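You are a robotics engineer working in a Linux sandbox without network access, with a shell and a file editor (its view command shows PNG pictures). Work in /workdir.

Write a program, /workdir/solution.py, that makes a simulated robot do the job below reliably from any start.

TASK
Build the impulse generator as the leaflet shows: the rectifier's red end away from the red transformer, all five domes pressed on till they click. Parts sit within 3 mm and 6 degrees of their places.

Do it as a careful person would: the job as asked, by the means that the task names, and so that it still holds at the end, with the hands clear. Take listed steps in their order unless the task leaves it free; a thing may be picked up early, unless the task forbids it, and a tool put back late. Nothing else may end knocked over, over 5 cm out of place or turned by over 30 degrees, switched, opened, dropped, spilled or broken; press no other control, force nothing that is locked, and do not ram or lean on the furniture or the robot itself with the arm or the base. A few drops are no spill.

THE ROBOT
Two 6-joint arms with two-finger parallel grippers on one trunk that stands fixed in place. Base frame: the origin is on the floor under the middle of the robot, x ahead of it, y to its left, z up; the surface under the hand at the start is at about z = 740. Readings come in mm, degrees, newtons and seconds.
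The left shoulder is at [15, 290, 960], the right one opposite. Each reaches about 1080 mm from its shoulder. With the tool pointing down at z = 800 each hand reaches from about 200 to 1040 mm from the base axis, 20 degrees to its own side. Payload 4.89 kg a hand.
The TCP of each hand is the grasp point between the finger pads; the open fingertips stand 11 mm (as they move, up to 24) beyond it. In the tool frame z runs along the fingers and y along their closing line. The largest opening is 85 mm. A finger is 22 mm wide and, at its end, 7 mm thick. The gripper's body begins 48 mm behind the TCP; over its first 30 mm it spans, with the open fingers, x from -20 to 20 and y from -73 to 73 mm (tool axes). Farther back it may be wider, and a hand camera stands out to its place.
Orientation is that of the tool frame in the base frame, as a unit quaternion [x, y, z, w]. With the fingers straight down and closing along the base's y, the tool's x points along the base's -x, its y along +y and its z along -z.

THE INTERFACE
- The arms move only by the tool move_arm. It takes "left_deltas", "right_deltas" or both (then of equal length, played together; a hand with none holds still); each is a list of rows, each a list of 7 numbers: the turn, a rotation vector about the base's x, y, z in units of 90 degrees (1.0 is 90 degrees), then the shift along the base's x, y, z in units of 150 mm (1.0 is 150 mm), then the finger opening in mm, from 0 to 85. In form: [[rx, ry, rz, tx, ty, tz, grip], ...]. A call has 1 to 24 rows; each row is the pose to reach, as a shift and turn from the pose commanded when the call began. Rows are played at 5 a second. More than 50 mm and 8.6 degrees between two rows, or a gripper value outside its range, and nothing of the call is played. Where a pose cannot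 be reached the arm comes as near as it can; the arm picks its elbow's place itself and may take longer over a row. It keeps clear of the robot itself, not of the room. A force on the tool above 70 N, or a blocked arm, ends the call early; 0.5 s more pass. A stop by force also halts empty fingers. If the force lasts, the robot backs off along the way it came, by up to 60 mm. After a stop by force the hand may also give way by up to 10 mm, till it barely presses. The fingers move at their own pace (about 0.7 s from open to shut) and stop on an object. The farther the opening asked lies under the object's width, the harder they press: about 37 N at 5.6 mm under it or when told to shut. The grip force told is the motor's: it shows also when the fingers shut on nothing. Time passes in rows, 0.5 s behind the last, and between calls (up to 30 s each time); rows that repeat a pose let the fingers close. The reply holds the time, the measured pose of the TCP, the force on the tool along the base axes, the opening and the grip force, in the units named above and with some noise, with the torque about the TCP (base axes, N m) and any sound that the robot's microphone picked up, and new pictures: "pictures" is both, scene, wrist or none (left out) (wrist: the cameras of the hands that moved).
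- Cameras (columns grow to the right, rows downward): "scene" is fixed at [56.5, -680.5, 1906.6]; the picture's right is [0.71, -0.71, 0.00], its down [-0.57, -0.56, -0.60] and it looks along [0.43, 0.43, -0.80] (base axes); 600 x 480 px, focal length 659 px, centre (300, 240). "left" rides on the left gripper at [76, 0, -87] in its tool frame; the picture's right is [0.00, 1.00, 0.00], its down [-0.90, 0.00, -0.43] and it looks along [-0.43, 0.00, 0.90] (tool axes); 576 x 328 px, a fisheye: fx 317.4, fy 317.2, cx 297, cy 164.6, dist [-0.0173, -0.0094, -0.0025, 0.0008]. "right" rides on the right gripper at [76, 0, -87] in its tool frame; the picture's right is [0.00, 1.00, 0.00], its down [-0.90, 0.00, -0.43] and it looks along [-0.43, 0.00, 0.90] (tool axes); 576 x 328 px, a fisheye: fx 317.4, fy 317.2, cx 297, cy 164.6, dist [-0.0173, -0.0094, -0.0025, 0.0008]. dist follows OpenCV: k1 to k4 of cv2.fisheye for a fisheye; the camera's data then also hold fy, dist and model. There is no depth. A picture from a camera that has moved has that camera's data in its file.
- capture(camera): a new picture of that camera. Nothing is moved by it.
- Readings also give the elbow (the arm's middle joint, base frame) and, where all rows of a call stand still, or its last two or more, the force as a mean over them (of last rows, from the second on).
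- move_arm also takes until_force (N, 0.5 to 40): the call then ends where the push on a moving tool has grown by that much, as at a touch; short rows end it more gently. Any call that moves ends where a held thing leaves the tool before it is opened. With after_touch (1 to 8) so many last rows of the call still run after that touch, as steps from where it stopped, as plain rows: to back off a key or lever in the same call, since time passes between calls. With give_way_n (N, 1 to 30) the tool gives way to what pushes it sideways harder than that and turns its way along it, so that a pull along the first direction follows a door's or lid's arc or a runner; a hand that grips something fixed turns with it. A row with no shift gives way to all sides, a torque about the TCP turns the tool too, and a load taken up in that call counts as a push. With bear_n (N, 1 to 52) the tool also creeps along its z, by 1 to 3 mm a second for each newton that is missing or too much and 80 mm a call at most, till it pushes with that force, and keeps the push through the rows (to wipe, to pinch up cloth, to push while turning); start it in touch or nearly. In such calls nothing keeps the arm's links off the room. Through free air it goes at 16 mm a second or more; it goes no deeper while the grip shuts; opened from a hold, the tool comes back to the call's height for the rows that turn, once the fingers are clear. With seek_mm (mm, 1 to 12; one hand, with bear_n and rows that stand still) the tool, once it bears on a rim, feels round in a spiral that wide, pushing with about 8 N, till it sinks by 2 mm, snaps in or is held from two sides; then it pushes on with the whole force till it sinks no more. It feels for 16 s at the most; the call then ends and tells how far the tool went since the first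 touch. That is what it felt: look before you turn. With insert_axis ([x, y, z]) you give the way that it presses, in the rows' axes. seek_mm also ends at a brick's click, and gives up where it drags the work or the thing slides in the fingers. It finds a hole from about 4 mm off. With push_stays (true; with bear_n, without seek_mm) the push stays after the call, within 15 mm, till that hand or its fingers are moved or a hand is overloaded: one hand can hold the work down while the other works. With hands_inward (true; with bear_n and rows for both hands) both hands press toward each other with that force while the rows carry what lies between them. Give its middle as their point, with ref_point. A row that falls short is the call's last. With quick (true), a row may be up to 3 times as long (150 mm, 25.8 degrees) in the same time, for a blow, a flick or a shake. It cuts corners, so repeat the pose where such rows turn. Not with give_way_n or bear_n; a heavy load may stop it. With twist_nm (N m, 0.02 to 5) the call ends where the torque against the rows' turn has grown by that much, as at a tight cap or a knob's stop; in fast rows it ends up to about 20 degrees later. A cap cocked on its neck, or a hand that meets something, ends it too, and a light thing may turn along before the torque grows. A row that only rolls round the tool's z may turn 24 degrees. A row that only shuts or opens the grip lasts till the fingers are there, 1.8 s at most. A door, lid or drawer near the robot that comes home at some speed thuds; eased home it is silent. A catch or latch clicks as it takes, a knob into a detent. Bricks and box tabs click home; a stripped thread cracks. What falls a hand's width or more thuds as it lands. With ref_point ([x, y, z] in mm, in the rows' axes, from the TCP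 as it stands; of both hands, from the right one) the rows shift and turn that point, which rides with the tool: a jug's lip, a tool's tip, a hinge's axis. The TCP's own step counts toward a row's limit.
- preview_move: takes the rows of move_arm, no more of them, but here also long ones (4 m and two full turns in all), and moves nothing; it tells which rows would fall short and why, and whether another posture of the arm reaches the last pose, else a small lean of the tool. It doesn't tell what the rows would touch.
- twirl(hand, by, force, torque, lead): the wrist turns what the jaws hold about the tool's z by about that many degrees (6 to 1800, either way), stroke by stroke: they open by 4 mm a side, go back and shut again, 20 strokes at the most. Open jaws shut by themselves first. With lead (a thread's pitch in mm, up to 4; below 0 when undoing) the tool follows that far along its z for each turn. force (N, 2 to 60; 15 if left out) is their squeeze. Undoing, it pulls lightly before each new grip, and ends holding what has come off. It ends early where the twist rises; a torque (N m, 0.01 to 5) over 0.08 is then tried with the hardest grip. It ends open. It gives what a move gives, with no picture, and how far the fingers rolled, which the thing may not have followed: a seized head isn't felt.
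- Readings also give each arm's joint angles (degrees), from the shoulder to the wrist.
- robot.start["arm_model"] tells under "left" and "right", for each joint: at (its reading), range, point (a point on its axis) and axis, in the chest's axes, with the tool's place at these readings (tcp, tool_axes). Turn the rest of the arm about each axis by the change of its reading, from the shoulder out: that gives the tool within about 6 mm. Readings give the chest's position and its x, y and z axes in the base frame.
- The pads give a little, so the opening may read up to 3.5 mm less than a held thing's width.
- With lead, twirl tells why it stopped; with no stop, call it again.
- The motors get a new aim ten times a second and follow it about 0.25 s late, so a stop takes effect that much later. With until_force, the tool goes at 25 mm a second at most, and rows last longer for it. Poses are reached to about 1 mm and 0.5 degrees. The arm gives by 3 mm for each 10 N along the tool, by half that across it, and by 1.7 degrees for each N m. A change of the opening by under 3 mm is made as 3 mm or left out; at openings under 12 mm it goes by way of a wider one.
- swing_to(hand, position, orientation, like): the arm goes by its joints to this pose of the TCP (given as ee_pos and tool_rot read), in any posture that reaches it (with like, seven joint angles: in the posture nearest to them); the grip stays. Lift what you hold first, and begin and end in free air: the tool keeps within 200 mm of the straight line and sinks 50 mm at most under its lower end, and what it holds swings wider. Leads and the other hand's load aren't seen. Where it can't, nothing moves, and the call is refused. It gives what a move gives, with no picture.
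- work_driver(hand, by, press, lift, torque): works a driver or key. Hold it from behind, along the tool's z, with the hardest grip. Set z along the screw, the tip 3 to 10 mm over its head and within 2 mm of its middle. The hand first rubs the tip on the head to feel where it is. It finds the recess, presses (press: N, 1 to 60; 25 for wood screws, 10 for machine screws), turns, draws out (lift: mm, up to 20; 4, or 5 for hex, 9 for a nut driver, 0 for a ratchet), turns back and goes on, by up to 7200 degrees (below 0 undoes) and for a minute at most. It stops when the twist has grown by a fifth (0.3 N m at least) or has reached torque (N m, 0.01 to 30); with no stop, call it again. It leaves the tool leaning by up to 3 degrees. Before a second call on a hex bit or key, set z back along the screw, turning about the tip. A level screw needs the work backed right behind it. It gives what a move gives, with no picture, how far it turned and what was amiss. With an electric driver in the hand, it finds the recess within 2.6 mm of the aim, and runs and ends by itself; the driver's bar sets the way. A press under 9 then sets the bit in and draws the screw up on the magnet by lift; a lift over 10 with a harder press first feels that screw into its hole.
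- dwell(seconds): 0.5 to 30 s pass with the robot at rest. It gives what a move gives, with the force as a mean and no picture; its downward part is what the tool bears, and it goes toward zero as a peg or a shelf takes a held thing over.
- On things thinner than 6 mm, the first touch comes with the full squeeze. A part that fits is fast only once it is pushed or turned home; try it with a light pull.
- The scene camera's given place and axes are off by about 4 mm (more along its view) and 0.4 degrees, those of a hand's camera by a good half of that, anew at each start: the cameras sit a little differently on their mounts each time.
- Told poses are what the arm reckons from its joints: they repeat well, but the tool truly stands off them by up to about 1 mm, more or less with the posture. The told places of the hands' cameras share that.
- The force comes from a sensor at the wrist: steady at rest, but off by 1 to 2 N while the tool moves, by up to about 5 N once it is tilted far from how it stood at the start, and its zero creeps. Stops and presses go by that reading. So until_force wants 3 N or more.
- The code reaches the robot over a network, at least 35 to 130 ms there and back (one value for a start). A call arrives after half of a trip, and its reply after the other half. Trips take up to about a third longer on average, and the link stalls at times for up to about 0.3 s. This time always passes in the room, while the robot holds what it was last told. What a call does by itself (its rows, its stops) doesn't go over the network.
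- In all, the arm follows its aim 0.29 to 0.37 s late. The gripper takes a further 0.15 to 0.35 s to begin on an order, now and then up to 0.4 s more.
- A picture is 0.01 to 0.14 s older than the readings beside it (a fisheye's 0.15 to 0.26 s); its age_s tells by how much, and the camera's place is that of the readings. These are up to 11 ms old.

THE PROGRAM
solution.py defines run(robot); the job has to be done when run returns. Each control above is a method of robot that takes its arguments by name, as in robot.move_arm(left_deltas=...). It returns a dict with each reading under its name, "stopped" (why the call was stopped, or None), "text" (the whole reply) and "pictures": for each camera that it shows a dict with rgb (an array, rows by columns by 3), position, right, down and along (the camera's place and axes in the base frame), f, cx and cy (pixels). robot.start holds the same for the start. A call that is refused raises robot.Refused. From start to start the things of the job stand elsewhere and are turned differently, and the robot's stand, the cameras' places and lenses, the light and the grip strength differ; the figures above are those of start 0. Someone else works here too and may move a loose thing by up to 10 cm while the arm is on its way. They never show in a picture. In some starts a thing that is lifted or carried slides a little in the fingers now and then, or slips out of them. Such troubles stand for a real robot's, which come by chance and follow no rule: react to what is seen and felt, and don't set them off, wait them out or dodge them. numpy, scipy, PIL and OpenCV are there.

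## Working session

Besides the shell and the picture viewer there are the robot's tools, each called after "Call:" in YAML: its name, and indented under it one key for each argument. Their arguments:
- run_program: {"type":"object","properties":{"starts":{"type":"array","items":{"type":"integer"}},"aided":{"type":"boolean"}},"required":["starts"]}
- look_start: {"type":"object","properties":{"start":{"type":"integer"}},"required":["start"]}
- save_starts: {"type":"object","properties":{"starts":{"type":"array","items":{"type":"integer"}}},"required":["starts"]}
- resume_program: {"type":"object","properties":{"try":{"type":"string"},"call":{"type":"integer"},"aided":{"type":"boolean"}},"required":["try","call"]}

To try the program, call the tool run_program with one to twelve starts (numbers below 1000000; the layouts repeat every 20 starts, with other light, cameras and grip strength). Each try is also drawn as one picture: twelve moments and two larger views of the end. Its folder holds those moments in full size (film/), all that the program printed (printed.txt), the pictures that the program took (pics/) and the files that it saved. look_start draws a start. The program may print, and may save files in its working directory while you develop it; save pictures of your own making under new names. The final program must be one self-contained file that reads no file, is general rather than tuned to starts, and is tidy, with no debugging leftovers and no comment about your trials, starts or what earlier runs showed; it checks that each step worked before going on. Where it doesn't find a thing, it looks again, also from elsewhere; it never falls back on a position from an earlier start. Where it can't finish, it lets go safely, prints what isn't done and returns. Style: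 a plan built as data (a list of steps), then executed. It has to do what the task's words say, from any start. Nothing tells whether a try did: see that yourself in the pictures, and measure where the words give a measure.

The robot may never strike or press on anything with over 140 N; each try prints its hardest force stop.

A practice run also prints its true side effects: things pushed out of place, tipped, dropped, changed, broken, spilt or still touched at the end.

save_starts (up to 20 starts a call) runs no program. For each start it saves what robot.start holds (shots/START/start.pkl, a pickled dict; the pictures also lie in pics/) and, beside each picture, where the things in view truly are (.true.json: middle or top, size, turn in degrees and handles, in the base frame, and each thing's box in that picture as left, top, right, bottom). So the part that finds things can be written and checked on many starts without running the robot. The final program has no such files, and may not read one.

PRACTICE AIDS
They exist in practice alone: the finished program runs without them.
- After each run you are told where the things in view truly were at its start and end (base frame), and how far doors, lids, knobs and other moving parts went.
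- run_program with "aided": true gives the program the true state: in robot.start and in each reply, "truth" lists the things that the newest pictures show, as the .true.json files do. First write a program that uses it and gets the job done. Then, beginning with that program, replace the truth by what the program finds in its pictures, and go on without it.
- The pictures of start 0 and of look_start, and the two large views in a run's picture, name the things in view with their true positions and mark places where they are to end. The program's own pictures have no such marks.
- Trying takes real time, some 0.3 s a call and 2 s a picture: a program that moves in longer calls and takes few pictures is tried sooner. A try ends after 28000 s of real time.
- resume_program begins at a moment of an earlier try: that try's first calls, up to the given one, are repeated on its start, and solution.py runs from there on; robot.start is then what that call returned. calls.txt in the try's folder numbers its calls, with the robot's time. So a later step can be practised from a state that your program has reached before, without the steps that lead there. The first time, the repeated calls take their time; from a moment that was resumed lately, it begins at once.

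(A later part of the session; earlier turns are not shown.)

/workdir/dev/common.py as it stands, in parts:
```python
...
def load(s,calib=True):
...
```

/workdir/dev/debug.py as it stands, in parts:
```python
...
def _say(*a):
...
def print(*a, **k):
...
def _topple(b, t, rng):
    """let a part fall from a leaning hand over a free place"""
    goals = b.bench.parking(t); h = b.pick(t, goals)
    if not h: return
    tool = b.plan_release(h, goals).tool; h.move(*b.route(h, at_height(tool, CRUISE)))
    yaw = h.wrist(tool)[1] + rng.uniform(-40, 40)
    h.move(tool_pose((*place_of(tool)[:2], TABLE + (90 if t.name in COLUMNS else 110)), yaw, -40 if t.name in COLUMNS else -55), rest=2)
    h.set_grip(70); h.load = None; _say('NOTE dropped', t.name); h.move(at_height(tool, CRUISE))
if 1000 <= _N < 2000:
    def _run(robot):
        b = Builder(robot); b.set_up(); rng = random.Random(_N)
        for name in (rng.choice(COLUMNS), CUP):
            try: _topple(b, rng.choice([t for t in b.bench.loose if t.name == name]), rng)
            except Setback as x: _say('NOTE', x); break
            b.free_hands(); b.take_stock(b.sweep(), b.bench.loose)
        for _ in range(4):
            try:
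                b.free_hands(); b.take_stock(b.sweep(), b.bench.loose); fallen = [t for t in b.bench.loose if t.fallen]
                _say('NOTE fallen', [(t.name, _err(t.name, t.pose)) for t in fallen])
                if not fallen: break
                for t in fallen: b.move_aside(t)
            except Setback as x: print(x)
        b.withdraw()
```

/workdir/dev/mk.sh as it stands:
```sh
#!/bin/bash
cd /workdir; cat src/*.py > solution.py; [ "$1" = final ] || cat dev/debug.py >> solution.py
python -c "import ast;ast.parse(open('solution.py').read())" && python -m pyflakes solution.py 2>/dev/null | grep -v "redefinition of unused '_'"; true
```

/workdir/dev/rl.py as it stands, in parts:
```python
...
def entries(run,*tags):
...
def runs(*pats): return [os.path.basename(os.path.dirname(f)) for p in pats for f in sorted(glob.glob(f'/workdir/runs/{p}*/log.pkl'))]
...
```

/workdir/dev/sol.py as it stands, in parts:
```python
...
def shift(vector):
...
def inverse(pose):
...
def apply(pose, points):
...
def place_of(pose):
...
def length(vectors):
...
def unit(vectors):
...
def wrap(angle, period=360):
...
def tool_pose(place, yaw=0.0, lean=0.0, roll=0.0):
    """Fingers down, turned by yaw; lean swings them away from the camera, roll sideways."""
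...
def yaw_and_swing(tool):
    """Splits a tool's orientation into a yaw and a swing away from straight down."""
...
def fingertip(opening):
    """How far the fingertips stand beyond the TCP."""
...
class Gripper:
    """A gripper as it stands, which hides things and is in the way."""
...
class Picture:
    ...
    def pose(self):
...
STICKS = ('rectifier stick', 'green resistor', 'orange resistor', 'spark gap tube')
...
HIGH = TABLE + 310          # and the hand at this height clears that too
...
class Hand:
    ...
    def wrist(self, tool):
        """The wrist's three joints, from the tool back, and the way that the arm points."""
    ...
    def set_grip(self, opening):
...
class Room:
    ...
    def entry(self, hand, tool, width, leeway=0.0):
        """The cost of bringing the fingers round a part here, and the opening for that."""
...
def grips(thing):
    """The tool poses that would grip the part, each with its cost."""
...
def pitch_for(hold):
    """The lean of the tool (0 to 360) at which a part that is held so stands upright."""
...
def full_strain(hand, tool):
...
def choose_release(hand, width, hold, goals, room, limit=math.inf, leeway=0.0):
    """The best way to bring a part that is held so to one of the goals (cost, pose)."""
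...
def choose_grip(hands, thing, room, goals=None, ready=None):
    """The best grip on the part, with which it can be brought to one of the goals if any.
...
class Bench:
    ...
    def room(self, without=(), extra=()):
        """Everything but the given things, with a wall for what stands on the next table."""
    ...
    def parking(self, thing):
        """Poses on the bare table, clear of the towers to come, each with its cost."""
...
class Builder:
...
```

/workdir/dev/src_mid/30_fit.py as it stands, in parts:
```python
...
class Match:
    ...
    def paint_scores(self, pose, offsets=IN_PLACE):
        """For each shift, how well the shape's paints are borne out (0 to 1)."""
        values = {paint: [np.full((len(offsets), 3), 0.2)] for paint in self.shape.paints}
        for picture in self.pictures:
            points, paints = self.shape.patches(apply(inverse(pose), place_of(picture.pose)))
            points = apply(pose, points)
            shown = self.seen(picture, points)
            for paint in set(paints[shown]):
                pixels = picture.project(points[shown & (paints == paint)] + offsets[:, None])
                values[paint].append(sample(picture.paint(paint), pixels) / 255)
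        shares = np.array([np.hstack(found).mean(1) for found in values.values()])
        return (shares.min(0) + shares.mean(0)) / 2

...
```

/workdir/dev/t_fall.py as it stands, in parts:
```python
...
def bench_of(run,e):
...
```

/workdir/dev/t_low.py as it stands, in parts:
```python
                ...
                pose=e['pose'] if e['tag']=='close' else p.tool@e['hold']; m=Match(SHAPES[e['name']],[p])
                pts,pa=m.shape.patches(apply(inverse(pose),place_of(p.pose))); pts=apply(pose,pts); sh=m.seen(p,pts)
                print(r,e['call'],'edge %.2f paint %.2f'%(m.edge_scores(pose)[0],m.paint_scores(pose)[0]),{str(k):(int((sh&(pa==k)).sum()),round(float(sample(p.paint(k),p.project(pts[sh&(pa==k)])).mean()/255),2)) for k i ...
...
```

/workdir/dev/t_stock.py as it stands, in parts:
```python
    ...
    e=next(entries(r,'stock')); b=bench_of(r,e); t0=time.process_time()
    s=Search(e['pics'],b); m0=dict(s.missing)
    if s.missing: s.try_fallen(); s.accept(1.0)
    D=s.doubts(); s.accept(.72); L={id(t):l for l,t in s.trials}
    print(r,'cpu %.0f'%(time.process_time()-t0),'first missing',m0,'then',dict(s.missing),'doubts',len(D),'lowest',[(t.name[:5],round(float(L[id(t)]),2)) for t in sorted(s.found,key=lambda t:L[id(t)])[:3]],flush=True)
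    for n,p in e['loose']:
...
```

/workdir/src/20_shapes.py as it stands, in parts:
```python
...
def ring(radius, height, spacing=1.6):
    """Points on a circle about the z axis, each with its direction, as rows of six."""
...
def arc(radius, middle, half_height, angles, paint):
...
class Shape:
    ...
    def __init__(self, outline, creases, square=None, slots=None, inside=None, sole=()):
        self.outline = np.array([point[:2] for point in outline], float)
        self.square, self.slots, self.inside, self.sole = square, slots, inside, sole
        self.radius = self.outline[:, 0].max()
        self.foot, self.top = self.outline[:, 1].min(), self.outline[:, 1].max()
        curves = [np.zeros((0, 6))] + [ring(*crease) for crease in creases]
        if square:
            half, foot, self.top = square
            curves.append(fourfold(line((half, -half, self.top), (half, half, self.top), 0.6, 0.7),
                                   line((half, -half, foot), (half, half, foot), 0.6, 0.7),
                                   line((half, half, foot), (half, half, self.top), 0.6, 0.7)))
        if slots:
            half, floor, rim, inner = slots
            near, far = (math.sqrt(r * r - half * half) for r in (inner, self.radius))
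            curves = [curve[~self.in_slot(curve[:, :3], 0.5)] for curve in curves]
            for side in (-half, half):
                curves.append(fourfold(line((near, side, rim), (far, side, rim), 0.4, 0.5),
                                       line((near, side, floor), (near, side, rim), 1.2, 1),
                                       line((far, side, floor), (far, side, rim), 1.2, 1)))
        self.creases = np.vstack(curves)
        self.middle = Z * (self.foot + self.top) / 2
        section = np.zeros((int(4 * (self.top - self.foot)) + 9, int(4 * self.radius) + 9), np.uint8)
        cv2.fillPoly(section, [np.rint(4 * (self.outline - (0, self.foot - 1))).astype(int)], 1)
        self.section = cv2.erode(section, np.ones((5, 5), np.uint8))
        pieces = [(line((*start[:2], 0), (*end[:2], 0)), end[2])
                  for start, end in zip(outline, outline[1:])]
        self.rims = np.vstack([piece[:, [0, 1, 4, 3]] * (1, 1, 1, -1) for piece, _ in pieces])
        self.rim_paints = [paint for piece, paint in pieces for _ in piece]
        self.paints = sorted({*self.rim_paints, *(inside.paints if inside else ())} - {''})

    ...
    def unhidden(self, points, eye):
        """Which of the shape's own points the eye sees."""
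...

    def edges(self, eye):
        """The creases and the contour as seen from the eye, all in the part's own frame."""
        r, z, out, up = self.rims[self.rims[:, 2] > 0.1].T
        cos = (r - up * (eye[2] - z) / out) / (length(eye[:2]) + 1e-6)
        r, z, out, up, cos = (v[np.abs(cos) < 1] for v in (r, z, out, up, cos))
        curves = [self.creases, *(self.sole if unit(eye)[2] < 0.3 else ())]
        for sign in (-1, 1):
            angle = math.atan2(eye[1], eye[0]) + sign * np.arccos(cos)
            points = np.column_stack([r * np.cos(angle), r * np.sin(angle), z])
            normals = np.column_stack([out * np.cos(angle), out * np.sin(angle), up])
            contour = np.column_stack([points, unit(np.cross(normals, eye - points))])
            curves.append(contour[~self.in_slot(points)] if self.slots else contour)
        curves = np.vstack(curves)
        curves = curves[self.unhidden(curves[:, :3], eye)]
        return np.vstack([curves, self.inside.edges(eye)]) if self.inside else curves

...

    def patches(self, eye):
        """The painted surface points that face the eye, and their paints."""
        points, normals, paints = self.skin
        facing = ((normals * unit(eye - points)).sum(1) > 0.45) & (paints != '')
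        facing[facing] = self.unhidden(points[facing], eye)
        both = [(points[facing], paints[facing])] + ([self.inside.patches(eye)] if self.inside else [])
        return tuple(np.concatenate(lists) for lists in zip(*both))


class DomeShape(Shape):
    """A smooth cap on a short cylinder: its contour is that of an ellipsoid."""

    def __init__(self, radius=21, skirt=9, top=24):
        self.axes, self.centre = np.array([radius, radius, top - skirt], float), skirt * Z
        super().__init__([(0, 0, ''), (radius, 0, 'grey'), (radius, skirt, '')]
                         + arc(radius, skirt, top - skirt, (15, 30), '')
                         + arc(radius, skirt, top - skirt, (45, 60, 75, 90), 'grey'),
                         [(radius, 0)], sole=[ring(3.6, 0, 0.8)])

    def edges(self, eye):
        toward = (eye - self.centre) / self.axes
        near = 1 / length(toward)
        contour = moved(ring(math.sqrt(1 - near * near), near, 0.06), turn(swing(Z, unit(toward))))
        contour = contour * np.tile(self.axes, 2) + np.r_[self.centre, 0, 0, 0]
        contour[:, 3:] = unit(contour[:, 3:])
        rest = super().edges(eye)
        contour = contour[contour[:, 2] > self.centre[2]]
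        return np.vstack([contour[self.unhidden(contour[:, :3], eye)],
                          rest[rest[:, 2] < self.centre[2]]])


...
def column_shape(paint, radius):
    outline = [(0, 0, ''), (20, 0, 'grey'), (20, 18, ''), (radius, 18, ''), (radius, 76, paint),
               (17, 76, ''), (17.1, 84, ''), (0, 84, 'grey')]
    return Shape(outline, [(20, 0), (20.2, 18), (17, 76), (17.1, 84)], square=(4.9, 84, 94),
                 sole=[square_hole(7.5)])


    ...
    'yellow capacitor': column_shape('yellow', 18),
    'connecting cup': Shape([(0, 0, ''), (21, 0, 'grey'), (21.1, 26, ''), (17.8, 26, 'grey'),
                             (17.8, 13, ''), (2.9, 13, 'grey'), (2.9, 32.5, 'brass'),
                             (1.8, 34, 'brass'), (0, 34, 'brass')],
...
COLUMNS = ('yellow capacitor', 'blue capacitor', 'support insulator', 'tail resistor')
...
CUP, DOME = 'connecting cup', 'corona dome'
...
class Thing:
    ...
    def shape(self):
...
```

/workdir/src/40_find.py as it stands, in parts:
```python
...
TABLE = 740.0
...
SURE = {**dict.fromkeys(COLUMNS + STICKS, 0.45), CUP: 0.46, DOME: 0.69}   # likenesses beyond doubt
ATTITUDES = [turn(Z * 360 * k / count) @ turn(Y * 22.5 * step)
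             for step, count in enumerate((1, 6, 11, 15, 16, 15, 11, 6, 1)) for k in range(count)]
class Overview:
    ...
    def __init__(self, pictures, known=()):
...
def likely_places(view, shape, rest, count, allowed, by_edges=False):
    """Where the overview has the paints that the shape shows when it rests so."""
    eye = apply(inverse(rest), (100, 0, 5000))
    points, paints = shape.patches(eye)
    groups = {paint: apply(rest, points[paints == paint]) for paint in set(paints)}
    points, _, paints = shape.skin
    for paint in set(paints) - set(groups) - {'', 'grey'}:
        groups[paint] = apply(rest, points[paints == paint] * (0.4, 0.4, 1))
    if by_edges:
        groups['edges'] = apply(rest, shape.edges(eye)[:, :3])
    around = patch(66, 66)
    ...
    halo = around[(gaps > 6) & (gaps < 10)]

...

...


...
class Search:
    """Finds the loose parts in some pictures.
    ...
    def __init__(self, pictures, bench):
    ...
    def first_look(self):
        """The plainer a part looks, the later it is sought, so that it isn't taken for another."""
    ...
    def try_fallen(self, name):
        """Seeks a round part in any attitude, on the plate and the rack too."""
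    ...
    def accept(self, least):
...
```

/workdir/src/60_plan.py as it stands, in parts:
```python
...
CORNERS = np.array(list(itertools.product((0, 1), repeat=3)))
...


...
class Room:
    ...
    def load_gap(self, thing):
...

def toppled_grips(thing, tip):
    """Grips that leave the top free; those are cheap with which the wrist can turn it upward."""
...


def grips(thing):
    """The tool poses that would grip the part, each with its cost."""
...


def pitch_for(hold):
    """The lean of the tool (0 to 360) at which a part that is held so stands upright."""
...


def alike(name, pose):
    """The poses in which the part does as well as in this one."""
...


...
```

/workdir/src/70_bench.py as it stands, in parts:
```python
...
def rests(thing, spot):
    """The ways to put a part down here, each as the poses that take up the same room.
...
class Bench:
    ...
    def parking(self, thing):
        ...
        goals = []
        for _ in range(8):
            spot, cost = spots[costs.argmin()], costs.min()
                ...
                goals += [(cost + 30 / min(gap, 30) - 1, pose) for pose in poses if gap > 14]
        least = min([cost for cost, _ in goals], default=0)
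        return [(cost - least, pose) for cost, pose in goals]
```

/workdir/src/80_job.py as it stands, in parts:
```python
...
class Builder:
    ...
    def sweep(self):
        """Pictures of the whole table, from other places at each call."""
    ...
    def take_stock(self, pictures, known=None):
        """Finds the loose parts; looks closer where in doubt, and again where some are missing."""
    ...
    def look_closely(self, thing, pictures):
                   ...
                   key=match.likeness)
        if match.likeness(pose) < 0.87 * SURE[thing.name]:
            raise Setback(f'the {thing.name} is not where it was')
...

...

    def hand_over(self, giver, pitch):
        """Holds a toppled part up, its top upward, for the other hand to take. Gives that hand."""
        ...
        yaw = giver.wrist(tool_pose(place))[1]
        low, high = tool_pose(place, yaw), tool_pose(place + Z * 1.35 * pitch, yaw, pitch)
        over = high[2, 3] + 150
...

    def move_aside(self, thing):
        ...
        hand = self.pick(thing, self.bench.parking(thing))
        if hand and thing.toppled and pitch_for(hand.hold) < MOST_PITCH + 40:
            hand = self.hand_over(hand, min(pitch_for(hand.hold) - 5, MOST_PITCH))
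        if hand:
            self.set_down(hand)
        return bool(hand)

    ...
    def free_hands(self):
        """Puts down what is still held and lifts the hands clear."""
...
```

View /workdir/pics/m.png

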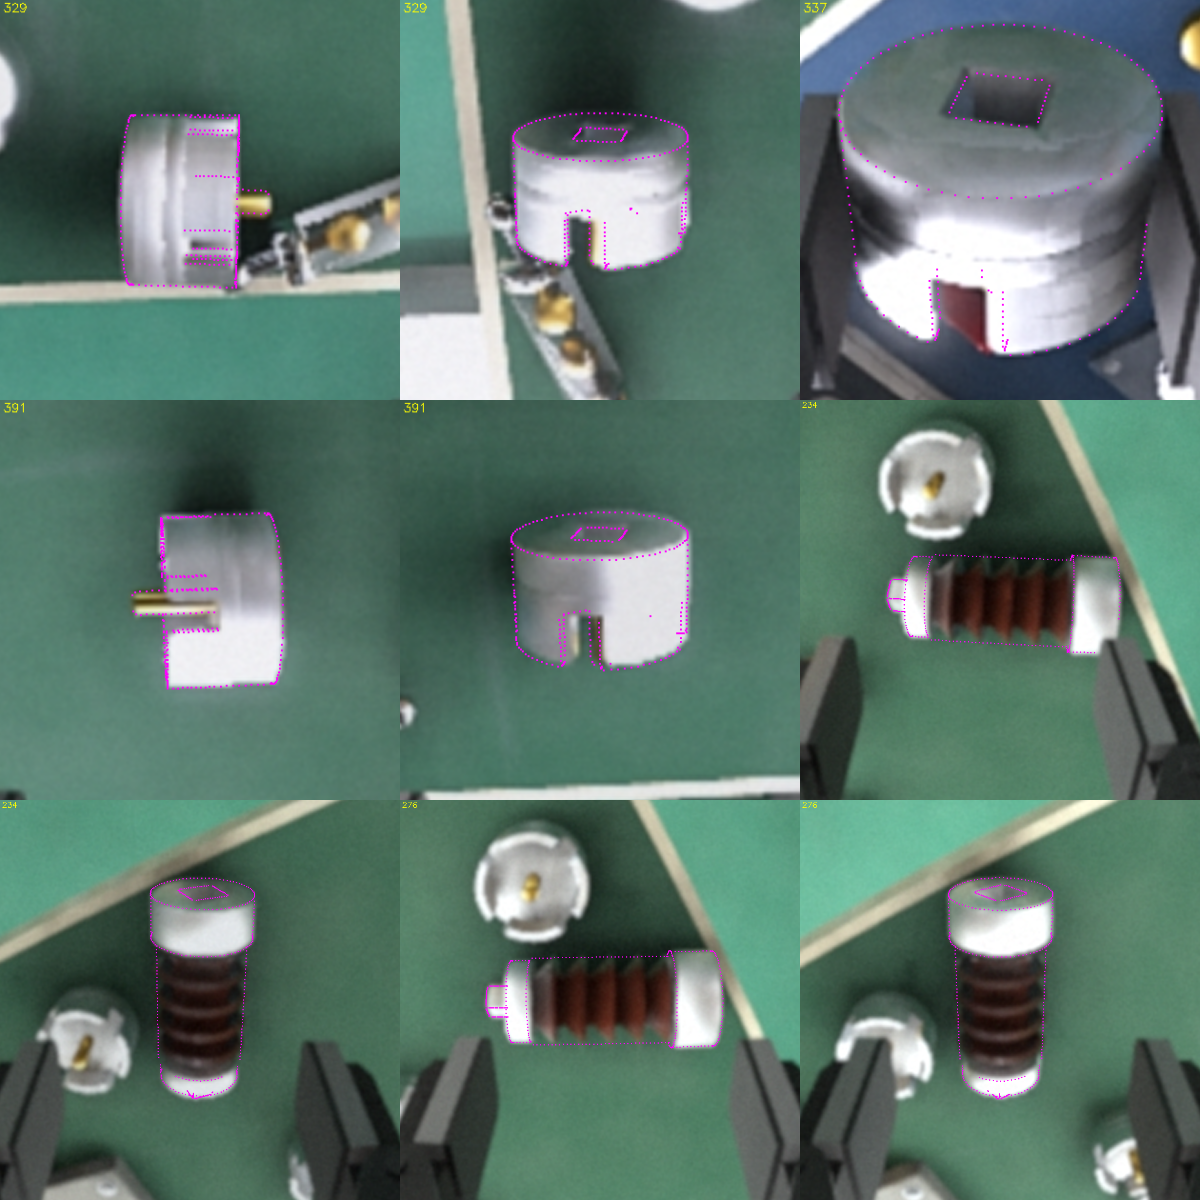

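```bash
cd /workdir && python - <<'E'
def sub(f,a,b,n=1):
    s=open('src/'+f).read(); assert s.count(a)>=1,(f,a); assert n!=1 or s.count(a)==1,(f,a,s.count(a)); open('src/'+f,'w').write(s.replace(a,b))
def between(f,a,b,new):
    s=open('src/'+f).read(); i=s.index(a); j=s.index(b,i); open('src/'+f,'w').write(s[:i]+new+s[j:])
f='20_shapes.py'
between(f,"    def patches(self, eye):","class DomeShape",'''    def patches(self, eye, up):
        """The painted surface points that face the eye, and their paints.

        Metal looks grey where it faces up; elsewhere it mirrors the table.
        """
        points, normals, paints = self.skin
        paints = np.where(paints == 'metal', np.where(normals @ up > 0.6, 'grey', ''), paints)
        facing = ((normals * unit(eye - points)).sum(1) > 0.45) & (paints != '')
        facing[facing] = self.unhidden(points[facing], eye)
        both = [(points[facing], paints[facing])] + [self.inside.patches(eye, up)
                                                     for _ in range(bool(self.inside))]
        return tuple(np.concatenate(lists) for lists in zip(*both))


''')
sub(f,'''        both = [(points[facing], paints[facing])] + [self.inside.patches(eye, up)
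                                                     for _ in range(bool(self.inside))]
''','''        both = [(points[facing], paints[facing])]
        if self.inside:
            both.append(self.inside.patches(eye, up))
''')
sub(f,"self.paints = sorted({*self.rim_paints, *(inside.paints if inside else ())} - {''})","self.paints = sorted({'grey' if paint == 'metal' else paint for paint in self.rim_paints\n                              if paint} | set(inside.paints if inside else ()))")
between(f,"        super().__init__([(0, 0, ''), (radius, 0, 'grey')","    def edges(self, eye):\n        toward",'''        super().__init__([(0, 0, ''), (radius, 0, 'metal')]
                         + arc(radius, skirt, top - skirt, range(0, 91, 15), 'metal'),
                         [(radius, 0)], sole=[ring(3.6, 0, 0.8)])

''')
sub(f,'''[(0, 0, ''), (20, 0, 'grey'), (20, 18, ''), (radius, 18, ''), (radius, 76, paint),
               (17, 76, ''), (17.1, 84, ''), (0, 84, 'grey')]''','''[(0, 0, ''), (20, 0, 'metal'), (20, 18, 'metal'), (radius, 18, ''),
               (radius, 76, paint), (17, 76, ''), (17.1, 84, 'metal'), (0, 84, 'metal')]''')
sub(f,'''[(0, 0, ''), (21, 0, 'grey'), (21.1, 26, ''), (17.8, 26, 'grey'),
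                             (17.8, 13, ''), (2.9, 13, 'grey'), (2.9, 32.5, 'brass'),''','''[(0, 0, ''), (21, 0, 'metal'), (21.1, 26, 'metal'), (17.8, 26, 'metal'),
                             (17.8, 13, ''), (2.9, 13, 'metal'), (2.9, 32.5, 'brass'),''')
sub('30_fit.py',"            points, paints = self.shape.patches(apply(inverse(pose), place_of(picture.pose)))","            eye = apply(inverse(pose), place_of(picture.pose))\n            points, paints = self.shape.patches(eye, pose[2, :3])")
sub('40_find.py',"shape.patches(eye)","shape.patches(eye, rest[2, :3])")
sub('40_find.py',"- {'', 'grey'}","- {'', 'grey', 'metal'}")
E
cd dev; sed -i 's/place_of(p.pose))); pts=/place_of(p.pose)),pose[2,:3]); pts=/' t_low.py; python t_low.py
cat > t_take.py <<'E'
from t_fall import *
class R: pass
e=list(entries('013_start1003','stock'))[4]; B=bench_of('013_start1003',e); B.loose=[Thing(*x) for x in e['loose'] if not Thing(*x).fallen]
r=R(); r.start=pickle.load(open('/workdir/shots/0/start.pkl','rb')); b=Builder(r); b.bench=B
for name,leans in ((CUP,(50,70,90,110,140,160,180)),(DOME,(60,90,120,150,165,180)),(COLUMNS[0],(50,90,130))):
  for lean in leans:
    out=[]
    for giver,taker in (b.hands,b.hands[::-1]):
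      for bite in (12,8,4):
        w=40 if name in COLUMNS else 42; waist={CUP:13,DOME:4.5}.get(name,9)
        hold=inverse(tool_pose(Z*waist,0,lean)@shift(Z*(bite-fingertip(w)))); pitch=min(pitch_for(hold)-5,MOST_PITCH)
        place=np.array([420,-250*giver.sign,HIGH]); yaw=giver.wrist(tool_pose(place))[1]; high=tool_pose(place+Z*1.35*pitch,yaw,pitch)
        t=Thing(name,high@hold); B.grippers=[Gripper(high,w)]; room=B.room(); c=choose_grip([taker],t,room,B.parking(t))
        out.append(f'{c.cost:.1f}/{c.opening}/{np.round(length(yaw_and_swing(c.tool)[1]))}' if c.hand else 'none')
    print(name[:6],lean,out,flush=True)
E
python t_take.py
```

```text
013_start1003 329 edge 0.61 paint 0.82 {'grey': (82, 1.0), 'brass': (9, 0.96)}
013_start1003 329 edge 0.50 paint 0.47 {'grey': (100, 1.0), 'brass': (9, 0.33)}
013_start1003 337 edge 0.60 paint 0.33 {'grey': (78, 1.0), 'brass': (2, 0.0)}
013_start1003 391 edge 0.62 paint 0.55 {'grey': (82, 1.0), 'brass': (20, 0.44)}
013_start1003 391 edge 0.42 paint 0.42 {'grey': (100, 0.95), 'brass': (6, 0.27)}
013_start1011 234 edge 0.38 paint 0.66 {'brown': (216, 0.57), 'grey': (61, 1.0)}
013_start1011 234 edge 0.54 paint 0.76 {'brown': (198, 0.7), 'grey': (87, 1.0)}
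013_start1011 276 edge 0.46 paint 0.68 {'brown': (215, 0.59), 'grey': (69, 1.0)}
013_start1011 276 edge 0.59 paint 0.75 {'brown': (193, 0.68), 'grey': (93, 1.0)}
connec 50 ['none', 'none', 'none', 'none', 'none', 'none']
connec 70 ['none', 'none', 'none', 'none', 'none', 'none']
connec 90 ['0.8/56.0/5.0', '0.8/56.0/5.0', '0.8/56.0/5.0', 'none', 'none', '10.1/47.0/33.0']
connec 110 ['0.8/56.0/5.0', '0.8/56.0/5.0', '0.8/56.0/5.0', 'none', '19.1/47.0/35.0', '12.3/47.0/32.0']
connec 140 ['0.8/56.0/5.0', '0.7/56.0/5.0', '0.7/56.0/5.0', 'none', 'none', 'none']
connec 160 ['1.5/56.0/18.0', '1.5/56.0/18.0', '1.5/56.0/18.0', 'none', 'none', 'none']
connec 180 ['4.4/56.0/38.0', '4.3/56.0/38.0', '4.3/56.0/38.0', 'none', 'none', 'none']
corona 60 ['none', 'none', 'none', 'none', 'none', 'none']
corona 90 ['0.8/56.0/5.0', '0.8/56.0/5.0', '0.8/56.0/5.0', '9.1/47.0/33.0', '8.6/51.0/33.0', '8.5/51.0/33.0']
corona 120 ['0.8/56.0/5.0', '0.8/56.0/5.0', '0.8/56.0/5.0', '8.7/56.0/33.0', '8.4/56.0/33.0', '8.4/56.0/33.0']
corona 150 ['0.8/56.0/8.0', '0.8/56.0/8.0', '0.8/56.0/8.0', 'none', 'none', 'none']
corona 165 ['2.0/56.0/23.0', '2.0/56.0/23.0', '2.0/56.0/23.0', 'none', 'none', 'none']
corona 180 ['4.3/56.0/38.0', '4.3/56.0/38.0', '4.3/56.0/38.0', 'none', 'none', 'none']
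yellow 50 ['2.2/50.0/5.0', '2.2/50.0/5.0', '2.1/50.0/5.0', '7.7/50.0/37.0', '7.7/50.0/37.0', '7.7/50.0/37.0']
yellow 90 ['0.6/50.0/5.0', '0.6/50.0/5.0', '0.6/50.0/5.0', '6.3/50.0/28.0', '6.3/50.0/28.0', '6.3/50.0/28.0']
yellow 130 ['0.6/50.0/5.0', '0.6/50.0/5.0', '0.6/50.0/5.0', 'none', 'none', 'none']
```

```bash
cd /workdir/dev && cat > t_take2.py <<'E'
from t_fall import *
class R: pass
e=list(entries('013_start1003','stock'))[4]; B=bench_of('013_start1003',e); B.loose=[Thing(*x) for x in e['loose'] if not Thing(*x).fallen]
r=R(); r.start=pickle.load(open('/workdir/shots/0/start.pkl','rb')); b=Builder(r); b.bench=B
for h in b.hands: print(h.shoulder,h.sidestep,h.stretch)
for giver,taker in (b.hands,b.hands[::-1]):
    lean=90;w=42;hold=inverse(tool_pose(Z*13,0,lean)@shift(Z*(8-fingertip(w)))); pitch=85
    place=np.array([420,-250*giver.sign,HIGH]); yaw=giver.wrist(tool_pose(place))[1]; high=tool_pose(place+Z*1.35*pitch,yaw,pitch)
    t=Thing(CUP,high@hold); B.grippers=[Gripper(high,w)]; room=B.room(); print(giver.side,yaw); G=B.parking(t)
    for c,tool in grips(t):
        y,off=yaw_and_swing(tool)
        if length(off)<6 and abs(wrap(y-yaw+90,180))<12: print('  ',round(y),full_strain(taker,tool),taker.stretch-length(taker.wrist(tool)[0][2]-taker.shoulder),room.entry(taker,tool,42),choose_release(taker,42,inverse(tool)@t.pose,G,room).cost)
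E
python t_take2.py
```

```text
[ 60.1 419.9 960. ] -134.04503999999994 817.0915826490823
[  60.1 -420.1  960. ] 133.96045999999998 816.9623680319048
left -51.60081002792744
   -150 1.9869533102060344 271.37860920374555 (np.float64(0.857318086773494), 51.0) 0.4789642141187913
   -140 1.745417560474372 271.37860920374555 (np.float64(0.10498410913047085), 56.0) 0.469823503386252
   -130 1.5204107363625452 271.3786092037458 (np.float64(1.5377805862534704), 51.0) 0.46612939594259906
   30 0.16823543487083276 271.37860920374567 (np.float64(0.8573180867734727), 51.0) 0.4789642141186789
   40 0.2242203462961959 271.37860920374567 (np.float64(0.10498410913046907), 56.0) 0.46982350338633383
   50 0.2967341833413937 271.37860920374567 (np.float64(1.5377805862534797), 51.0) 0.46612939594259417
right 51.61678890485406
   -50 0.29704435084067116 271.60591780686036 (np.float64(1.543478569457767), 51.0) inf
   -40 0.22446076685069477 271.60591780686036 (np.float64(0.10614103955082554), 56.0) inf
   -30 0.16840610848055326 271.60591780686036 (np.float64(0.8546518859009744), 51.0) inf
   130 1.519465458855809 271.60591780686036 (np.float64(1.5434785694577764), 51.0) inf
   140 1.7444025360228579 271.60591780686036 (np.float64(0.10614103955082954), 56.0) inf
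   150 1.985868538809741 271.60591780686036 (np.float64(0.8546518859009435), 51.0) inf
```

```bash
cd /workdir && python - <<'E'
def sub(f,a,b,n=1):
    s=open('src/'+f).read(); assert s.count(a)>=1,(f,a); assert n!=1 or s.count(a)==1,(f,a,s.count(a)); open('src/'+f,'w').write(s.replace(a,b))
def between(f,a,b,new):
    s=open('src/'+f).read(); i=s.index(a); j=s.index(b,i); open('src/'+f,'w').write(s[:i]+new+s[j:])
f='70_bench.py'
between(f,"        for _ in range(8):","        least = min(",'''        for side in (1, -1) * 5:
            best = np.where(spots[:, 1] * side > 0, costs, math.inf).argmin()
            spot, cost = spots[best], costs[best]
            costs[length(spots - spot) < 60] = math.inf
            for poses in rests(thing, spot) if cost < math.inf else ():
                gap = room.load_gap(Thing(thing.name, poses[0]))
                goals += [(cost + 30 / min(gap, 30) - 1, pose) for pose in poses if gap > 14]
''')
f='60_plan.py'
sub(f,'''MOST_PITCH = 142.0          # how far a wrist can turn the fingers up from straight down
''','')
between(f,"def toppled_grips(","def grips(thing)",'''def offering_lean(hold):
    """The tool's lean that shows a toppled part's top to the other hand, if the wrist has one."""
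    upright = math.degrees(math.atan2(-hold[0, 2], -hold[2, 2])) % 360
    return min(upright - 5, 142) if 85 < upright < 183 else None


def toppled_grips(thing, tip):
    """Grips that leave the top free; those are cheap with which it can be turned upward."""
    waist = {CUP: 13.0, DOME: 4.5}.get(thing.name, 9.0)
    for yaw, lean, bite in itertools.product(range(0, 360, 12), range(0, 360, 10), (12, 8, 4)):
        grip = tool_pose(Z * waist, yaw, lean) @ shift(Z * (bite - tip))
        if (thing.pose @ grip)[2, 2] < -0.75:
            offer = offering_lean(inverse(grip))
            yield (((lean - offer) / 20) ** 2 if offer else 9) + ((12 - bite) / 5) ** 2, thing.pose @ grip


''')
between(f,"def pitch_for(hold):","def alike(","")
f='80_job.py'
between(f,"        if hand and thing.toppled and pitch_for","        if hand:\n            self.set_down",'''        if hand and thing.toppled and offering_lean(hand.hold):
            hand = self.hand_over(hand, offering_lean(hand.hold))
''')
sub(f,"def hand_over(self, giver, pitch):","def hand_over(self, giver, lean):")
sub(f,"Z * 1.35 * pitch, yaw, pitch)","Z * 1.35 * lean, yaw, lean)")
sub(f,"< 0.87 * SURE[thing.name]","< (0.75 if thing.fallen else 0.87) * SURE[thing.name]")
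s=open('dev/debug.py').read()
s=s.replace("for name in (rng.choice(COLUMNS), CUP):","for name in (CUP, DOME, CUP, DOME):")
s=s.replace("TABLE + (90 if t.name in COLUMNS else 110)), yaw, -40 if t.name in COLUMNS else -55), rest=2)","TABLE + (90 if t.name in COLUMNS else 125)), yaw, -40 if t.name in COLUMNS else -65), rest=2)")
s=s.replace("rng.choice([t for t in b.bench.loose if t.name == name]), rng)\n            except Setback as x: _say('NOTE', x); break\n            b.free_hands(); b.take_stock(b.sweep(), b.bench.loose)\n","rng.choice([t for t in b.bench.loose if t.name == name]), rng)\n            except Setback as x: _say('NOTE', x); break\n")
s=s.replace("h.set_grip(70); h.load = None;","h.set_grip(70); t.pose = shift((*place_of(h.tool @ h.hold)[:2], TABLE)); b.bench.loose.append(Thing('tail resistor', t.pose)); h.load = None;")
s=s.replace("        for _ in range(4):\n            try:\n                b.free_hands()","        b.bench.loose = [t for t in b.bench.loose if t.name != 'tail resistor'] + [t for t in b.bench.loose if t.name == 'tail resistor'][:1]\n        for _ in range(3):\n            try:\n                b.free_hands()")
open('dev/debug.py','w').write(s)
E
bash dev/mk.sh; cd dev; sed -i 's/pitch=min(pitch_for(hold)-5,MOST_PITCH)/pitch=offering_lean(hold)/; s/(CUP,(50,70,90,110,140,160,180)),(DOME,(60,90,120,150,165,180)),(COLUMNS\[0\],(50,90,130))/(CUP,(86,140,180)),(DOME,(86,182)),(COLUMNS[0],(86,130))/' t_take.py; python t_take.py
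R=($(python -c "from rl import *; print(*runs('009','010','011'))")); python - <<'E'
s=open('t_stock.py').read()
s=s.replace("s=Search(e['pics'],b); m0","s=Search(e['pics'],b); s.first_look(); m0").replace("    if s.missing: s.try_fallen(); s.accept(1.0)\n","")
s=s.replace("[:3]],flush=True)","[:3]],'tail',[round(float(l),2) for l,t in sorted(s.trials,key=lambda x:-x[0]) if t.name[:4]=='tail'][:3],flush=True)")
open('t_stock.py','w').write(s)
E
(python t_stock.py ${R[@]:0:9} > /tmp/a.txt 2>&1 & python t_stock.py ${R[@]:9} 012_start1008 > /tmp/b.txt 2>&1; wait); cat /tmp/a.txt /tmp/b.txt
```

```text
connec 86 ['1.1/56.0/5.0', '0.8/56.0/5.0', '0.8/56.0/5.0', '2.2/56.0/5.0', '1.9/56.0/5.0', '1.9/56.0/5.0']
connec 140 ['0.7/56.0/5.0', '0.7/56.0/5.0', '0.7/56.0/5.0', '2.8/56.0/10.0', '2.7/56.0/10.0', '2.7/56.0/14.0']
connec 180 ['4.3/56.0/38.0', '4.3/56.0/38.0', '4.3/56.0/38.0', '6.4/56.0/39.0', '6.4/56.0/39.0', '6.4/56.0/39.0']
corona 86 ['0.8/56.0/5.0', '0.8/56.0/5.0', '0.8/56.0/5.0', '1.9/56.0/5.0', '1.9/56.0/5.0', '1.9/56.0/5.0']
corona 182 ['4.7/56.0/40.0', '4.7/56.0/40.0', '4.7/56.0/40.0', '6.8/56.0/41.0', '6.8/56.0/41.0', '6.8/56.0/41.0']
yellow 86 ['0.5/50.0/5.0', '0.5/50.0/5.0', '0.5/50.0/5.0', '1.6/50.0/5.0', '1.6/50.0/5.0', '1.6/50.0/5.0']
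yellow 130 ['0.6/50.0/5.0', '0.6/50.0/5.0', '0.6/50.0/5.0', '1.6/50.0/5.0', '1.6/50.0/5.0', '1.6/50.0/5.0']
009_start1 cpu 25 first missing {} then {} doubts 0 lowest [('coron', 1.06), ('coron', 1.08), ('coron', 1.08)] tail [1.68, 0.57, 0.37]
009_start13 cpu 27 first missing {} then {} doubts 0 lowest [('coron', 1.02), ('coron', 1.07), ('coron', 1.08)] tail [1.56, 0.65, 0.44]
009_start4 cpu 25 first missing {'orange resistor': 1, 'spark gap tube': 1} then {} doubts 5 lowest [('orang', 0.76), ('spark', 0.88), ('coron', 1.07)] tail [1.66, 0.66, 0.66]
   DIFF orange resistor [690. -45. 763.] 8.2
010_start20 cpu 24 first missing {} then {} doubts 0 lowest [('coron', 1.08), ('coron', 1.09), ('coron', 1.09)] tail [1.66, 0.47, 0.32]
010_start23 cpu 24 first missing {} then {} doubts 0 lowest [('coron', 1.03), ('coron', 1.06), ('coron', 1.12)] tail [1.73, 0.71, 0.37]
010_start25 cpu 23 first missing {'corona dome': 1} then {} doubts 1 lowest [('coron', 0.98), ('coron', 1.06), ('coron', 1.1)] tail [1.71, 0.43, 0.37]
010_start27 cpu 24 first missing {} then {} doubts 0 lowest [('coron', 1.11), ('coron', 1.12), ('coron', 1.12)] tail [1.66, 0.79, 0.75]
010_start28 cpu 24 first missing {'rectifier stick': 1, 'orange resistor': 1, 'corona dome': 1} then {} doubts 3 lowest [('orang', 0.97), ('recti', 0.97), ('coron', 1.0)] tail [1.58, 0.66, 0.62]
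010_start31 cpu 25 first missing {'corona dome': 1} then {} doubts 3 lowest [('coron', 0.91), ('coron', 1.05), ('spark', 1.05)] tail [1.61, 0.74, 0.65]
011_start1002 cpu 24 first missing {} then {} doubts 0 lowest [('coron', 1.04), ('coron', 1.1), ('coron', 1.13)] tail [1.71, 0.75, 0.5]
011_start1006 cpu 25 first missing {'corona dome': 1} then {} doubts 4 lowest [('coron', 0.99), ('coron', 1.01), ('coron', 1.02)] tail [1.44, 0.71, 0.7]
011_start1009 cpu 24 first missing {} then {} doubts 0 lowest [('coron', 1.01), ('coron', 1.07), ('coron', 1.08)] tail [1.76, 0.72, 0.26]
011_start1010 cpu 23 first missing {} then {} doubts 0 lowest [('coron', 1.04), ('coron', 1.09), ('coron', 1.09)] tail [1.66, 0.49, 0.25]
011_start42 cpu 24 first missing {} then {} doubts 0 lowest [('coron', 1.07), ('coron', 1.08), ('coron', 1.1)] tail [1.73, 0.67, 0.4]
011_start46 cpu 25 first missing {} then {} doubts 0 lowest [('coron', 1.04), ('coron', 1.1), ('coron', 1.1)] tail [1.62, 0.75, 0.71]
011_start49 cpu 25 first missing {'corona dome': 1} then {} doubts 1 lowest [('coron', 1.0), ('coron', 1.08), ('coron', 1.14)] tail [1.7, 0.66, 0.24]
011_start50 cpu 22 first missing {'rectifier stick': 1} then {} doubts 1 lowest [('recti', 0.86), ('coron', 1.08), ('coron', 1.1)] tail [1.65, 0.34, 0.33]
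   DIFF rectifier stick [535.  66. 762.] 6.0
012_start1008 cpu 23 first missing {} then {} doubts 0 lowest [('coron', 1.08), ('coron', 1.09), ('coron', 1.09)] tail [1.65, 0.67, 0.5]
```

```bash
cd /workdir && python - <<'E'
s=open('src/40_find.py').read()
a=s.index('SURE = '); b=s.index('ATTITUDES')
s=s[:a]+"""SURE = {**dict.fromkeys(COLUMNS + STICKS, 0.45),         # likenesses that leave no doubt
        'tail resistor': 0.55, CUP: 0.46, DOME: 0.69}
"""+s[b:]
open('src/40_find.py','w').write(s)
E
bash dev/mk.sh
```

```text
(no output)
```

Call:
run_program:
  starts: [1012,1014,1015,1016]
  aided: true

```text
start 1012: the program ran to its end; ended at 802 s after 268 calls; force stops 0; side effects: imp cup3 on the floor; picture: runs/014_start1012/film.png
truly, at the start (base frame, mm): support insulator middle [783.0, 51.0, 787.0], turned 34.0 degrees; blue capacitor middle [755.0, 259.0, 787.0], turned 171.0 degrees; tail resistor middle [833.0, 298.0, 787.0], turned 64.0 degrees; yellow capacitor middle [616.0, 388.0, 787.0], turned -178.0 degrees; connecting cup middle [590.0, 274.0, 757.0], turned -96.0 degrees; connecting cup middle [499.0, 245.0, 757.0], turned -12.0 degrees; connecting cup middle [683.0, 240.0, 757.0], turned -130.0 degrees; connecting cup middle [463.0, 9.0, 757.0], turned -44.0 degrees; connecting cup middle [512.0, 141.0, 757.0], turned -172.0 degrees; rectifier stick middle [568.0, -279.0, 749.0], turned -91.0 degrees; green resistor middle [601.0, -170.0, 749.0], turned -174.0 degrees; spark gap tube middle [664.0, -68.0, 763.0], turned 61.0 degrees; orange resistor middle [640.0, 21.0, 765.0], turned 179.0 degrees; corona dome middle [579.0, -374.0, 752.0], turned 132.0 degrees; corona dome middle [735.0, -342.0, 752.0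], turned -108.0 degrees; corona dome middle [443.0, -146.0, 752.0], turned -46.0 degrees
truly, at the end (base frame, mm): support insulator middle [783.0, 51.0, 787.0], turned 34.0 degrees; blue capacitor middle [755.0, 259.0, 787.0], turned 171.0 degrees; tail resistor middle [833.0, 298.0, 787.0], turned 64.0 degrees; yellow capacitor middle [616.0, 388.0, 787.0], turned -178.0 degrees; connecting cup middle [590.0, 274.0, 757.0], turned -96.0 degrees; connecting cup middle [499.0, 245.0, 757.0], turned -12.0 degrees; connecting cup middle [683.0, 240.0, 757.0], turned -130.0 degrees; connecting cup middle [476.0, 332.0, 17.0], turned -20.0 degrees; connecting cup middle [443.0, 166.0, 757.0], turned 150.0 degrees; rectifier stick middle [568.0, -279.0, 749.0], turned -91.0 degrees; green resistor middle [602.0, -168.0, 749.0], turned -179.0 degrees; spark gap tube middle [664.0, -68.0, 763.0], turned 61.0 degrees; orange resistor middle [640.0, 21.0, 765.0], turned 179.0 degrees; corona dome middle [579.0, -374.0, 752.0], turned 132.0 degrees; corona dome middle [735.0, -342.0, 752.0], turned -108.0 degrees; corona dome middle [479.0, -214.0, 752.0], turned -53.0 degrees
calls 268 time 802.1

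start 1014: the program ran to its end; ended at 433 s after 143 calls; force stops 0; side effects: none; picture: runs/014_start1014/film.png
truly, at the start (base frame, mm): support insulator middle [824.0, 133.0, 787.0], turned -92.0 degrees; blue capacitor middle [825.0, 474.0, 787.0], turned 13.0 degrees; tail resistor middle [892.0, 354.0, 787.0], turned -107.0 degrees; yellow capacitor middle [770.0, 279.0, 787.0], turned 14.0 degrees; connecting cup middle [551.0, 26.0, 757.0], turned -114.0 degrees; connecting cup middle [550.0, 259.0, 757.0], turned 34.0 degrees; connecting cup middle [807.0, 374.0, 757.0], turned -141.0 degrees; connecting cup middle [683.0, 264.0, 757.0], turned 170.0 degrees; connecting cup middle [554.0, 117.0, 757.0], turned -140.0 degrees; rectifier stick middle [532.0, -334.0, 749.0], turned -55.0 degrees; green resistor middle [674.0, -33.0, 763.0], turned -87.0 degrees; spark gap tube middle [703.0, 49.0, 763.0], turned 110.0 degrees; orange resistor middle [561.0, -167.0, 749.0], turned 1.0 degrees; corona dome middle [716.0, -295.0, 752.0], turned 150.0 degrees; corona dome middle [933.0, -314.0, 752.0], turned -73.0 degrees; corona dome middle [616.0, -335.0, 752.0], turned -112.0 degrees
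truly, at the end (base frame, mm): support insulator middle [824.0, 133.0, 787.0], turned -92.0 degrees; blue capacitor middle [825.0, 474.0, 787.0], turned 13.0 degrees; tail resistor middle [892.0, 354.0, 787.0], turned -107.0 degrees; yellow capacitor middle [770.0, 279.0, 787.0], turned 14.0 degrees; connecting cup middle [551.0, 26.0, 757.0], turned -114.0 degrees; connecting cup middle [550.0, 259.0, 757.0], turned 34.0 degrees; connecting cup middle [807.0, 374.0, 757.0], turned -141.0 degrees; connecting cup middle [683.0, 264.0, 757.0], turned 170.0 degrees; connecting cup middle [486.0, 230.0, 757.0], turned -175.0 degrees; rectifier stick middle [532.0, -334.0, 749.0], turned -55.0 degrees; green resistor middle [674.0, -33.0, 763.0], turned -87.0 degrees; spark gap tube middle [703.0, 49.0, 763.0], turned 110.0 degrees; orange resistor middle [561.0, -167.0, 749.0], turned 1.0 degrees; corona dome middle [716.0, -295.0, 752.0], turned 150.0 degrees; corona dome middle [933.0, -314.0, 752.0], turned -73.0 degrees; corona dome middle [616.0, -335.0, 752.0], turned -112.0 degrees
calls 143 time 432.8

start 1015: the program ran to its end; ended at 164 s after 67 calls; force stops 0; side effects: imp dome1 is still touched; picture: runs/014_start1015/film.png
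truly, at the start (base frame, mm): support insulator middle [888.0, 219.0, 787.0], turned 77.0 degrees; blue capacitor middle [870.0, 326.0, 787.0], turned 123.0 degrees; tail resistor middle [794.0, 143.0, 787.0], turned -30.0 degrees; yellow capacitor middle [573.0, 140.0, 787.0], turned 87.0 degrees; connecting cup middle [604.0, 205.0, 757.0], turned 171.0 degrees; connecting cup middle [526.0, -42.0, 757.0], turned 91.0 degrees; connecting cup middle [537.0, -107.0, 757.0], turned 154.0 degrees; connecting cup middle [694.0, 124.0, 757.0], turned -91.0 degrees; connecting cup middle [541.0, 328.0, 757.0], turned -89.0 degrees; rectifier stick middle [572.0, -211.0, 753.0], turned -33.0 degrees; green resistor middle [683.0, -100.0, 763.0], turned 70.0 degrees; spark gap tube middle [601.0, -281.0, 749.0], turned 61.0 degrees; orange resistor middle [878.0, -402.0, 749.0], turned 100.0 degrees; corona dome middle [530.0, -400.0, 752.0], turned -85.0 degrees; corona dome middle [756.0, -458.0, 752.0], turned -3.0 degrees; corona dome middle [523.0, -473.0, 752.0], turned 75.0 degrees
truly, at the end (base frame, mm): support insulator middle [888.0, 219.0, 787.0], turned 77.0 degrees; blue capacitor middle [870.0, 326.0, 787.0], turned 123.0 degrees; tail resistor middle [794.0, 143.0, 787.0], turned -30.0 degrees; yellow capacitor middle [573.0, 140.0, 787.0], turned 87.0 degrees; connecting cup middle [604.0, 205.0, 757.0], turned 171.0 degrees; connecting cup middle [204.0, -72.0, 63.0], turned -44.0 degrees; connecting cup middle [537.0, -107.0, 757.0], turned 154.0 degrees; connecting cup middle [694.0, 124.0, 757.0], turned -91.0 degrees; connecting cup middle [541.0, 328.0, 757.0], turned -89.0 degrees; rectifier stick middle [572.0, -211.0, 753.0], turned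 -33.0 degrees; green resistor middle [683.0, -100.0, 763.0], turned 70.0 degrees; spark gap tube middle [601.0, -281.0, 749.0], turned 61.0 degrees; corona dome middle [530.0, -400.0, 752.0], turned -85.0 degrees; corona dome middle [701.0, -449.0, 929.0], turned 1.0 degrees; corona dome middle [523.0, -473.0, 752.0], turned 75.0 degrees; corona dome middle [631.0, -447.0, 752.0], turned 0.0 degrees
the right arm was stopped: None
the right arm was stopped: None
the right arm was stopped: None
Traceback (most recent call last):
  File "solution.py", line 2043, in run
    try: _run(_Robot(robot))
         ~~~~^^^^^^^^^^^^^^^
  File "solution.py", line 2083, in _run
    b.withdraw()
    ~~~~~~~~~~^^
  File "solution.py", line 1896, in withdraw
    self.free_hands()
    ~~~~~~~~~~~~~~~^^
  File "solution.py", line 1870, in free_hands
    hand.move(way_in(hand.aim), at_height(way_in(hand.aim), max(CRUISE, hand.aim[2, 3] + 20)))
    ~~~~~~~~~^^^^^^^^^^^^^^^^^^^^^^^^^^^^^^^^^^^^^^^^^^^^^^^^^^^^^^^^^^^^^^^^^^^^^^^^^^^^^^^^^
  File "solution.py", line 1152, in move
    raise Setback(f'the {self.side} arm was stopped: {self.reply["stopped"]}')
<run_path>.Setback: the right arm was stopped: None

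calls 67 time 163.9

start 1016: the program ran to its end; ended at 551 s after 222 calls; force stops 0; side effects: none; picture: runs/014_start1016/film.png
truly, at the start (base frame, mm): support insulator middle [587.0, 403.0, 787.0], turned -161.0 degrees; blue capacitor middle [479.0, 309.0, 787.0], turned 133.0 degrees; tail resistor middle [679.0, 292.0, 787.0], turned 153.0 degrees; yellow capacitor middle [643.0, 215.0, 787.0], turned -120.0 degrees; connecting cup middle [464.0, 233.0, 757.0], turned -1.0 degrees; connecting cup middle [674.0, 409.0, 757.0], turned 66.0 degrees; connecting cup middle [732.0, 18.0, 757.0], turned -37.0 degrees; connecting cup middle [440.0, 431.0, 757.0], turned 130.0 degrees; connecting cup middle [456.0, 155.0, 757.0], turned -168.0 degrees; rectifier stick middle [428.0, -251.0, 749.0], turned 71.0 degrees; green resistor middle [431.0, 0.0, 749.0], turned -163.0 degrees; spark gap tube middle [629.0, -135.0, 763.0], turned -25.0 degrees; orange resistor middle [424.0, -74.0, 749.0], turned 146.0 degrees; corona dome middle [752.0, -350.0, 752.0], turned 24.0 degrees; corona dome middle [668.0, -351.0, 752.0], turned 128.0 degrees; corona dome middle [547.0, -379.0, 752.0], turned -121.0 degrees
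truly, at the end (base frame, mm): support insulator middle [587.0, 403.0, 787.0], turned -161.0 degrees; blue capacitor middle [479.0, 309.0, 787.0], turned 133.0 degrees; tail resistor middle [679.0, 292.0, 787.0], turned 153.0 degrees; yellow capacitor middle [643.0, 215.0, 787.0], turned -120.0 degrees; connecting cup middle [427.0, -153.0, 757.0], turned -179.0 degrees; connecting cup middle [674.0, 409.0, 757.0], turned 66.0 degrees; connecting cup middle [732.0, 18.0, 757.0], turned -37.0 degrees; connecting cup middle [440.0, 431.0, 757.0], turned 130.0 degrees; connecting cup middle [406.0, 194.0, 757.0], turned -161.0 degrees; rectifier stick middle [428.0, -251.0, 749.0], turned 71.0 degrees; green resistor middle [431.0, 0.0, 749.0], turned -163.0 degrees; spark gap tube middle [629.0, -135.0, 763.0], turned -25.0 degrees; orange resistor middle [424.0, -74.0, 749.0], turned 146.0 degrees; corona dome middle [752.0, -350.0, 752.0], turned 24.0 degrees; corona dome middle [668.0, -351.0, 752.0], turned 128.0 degrees; corona dome middle [429.0, 110.0, 752.0], turned 146.0 degrees
calls 222 time 551.2
```

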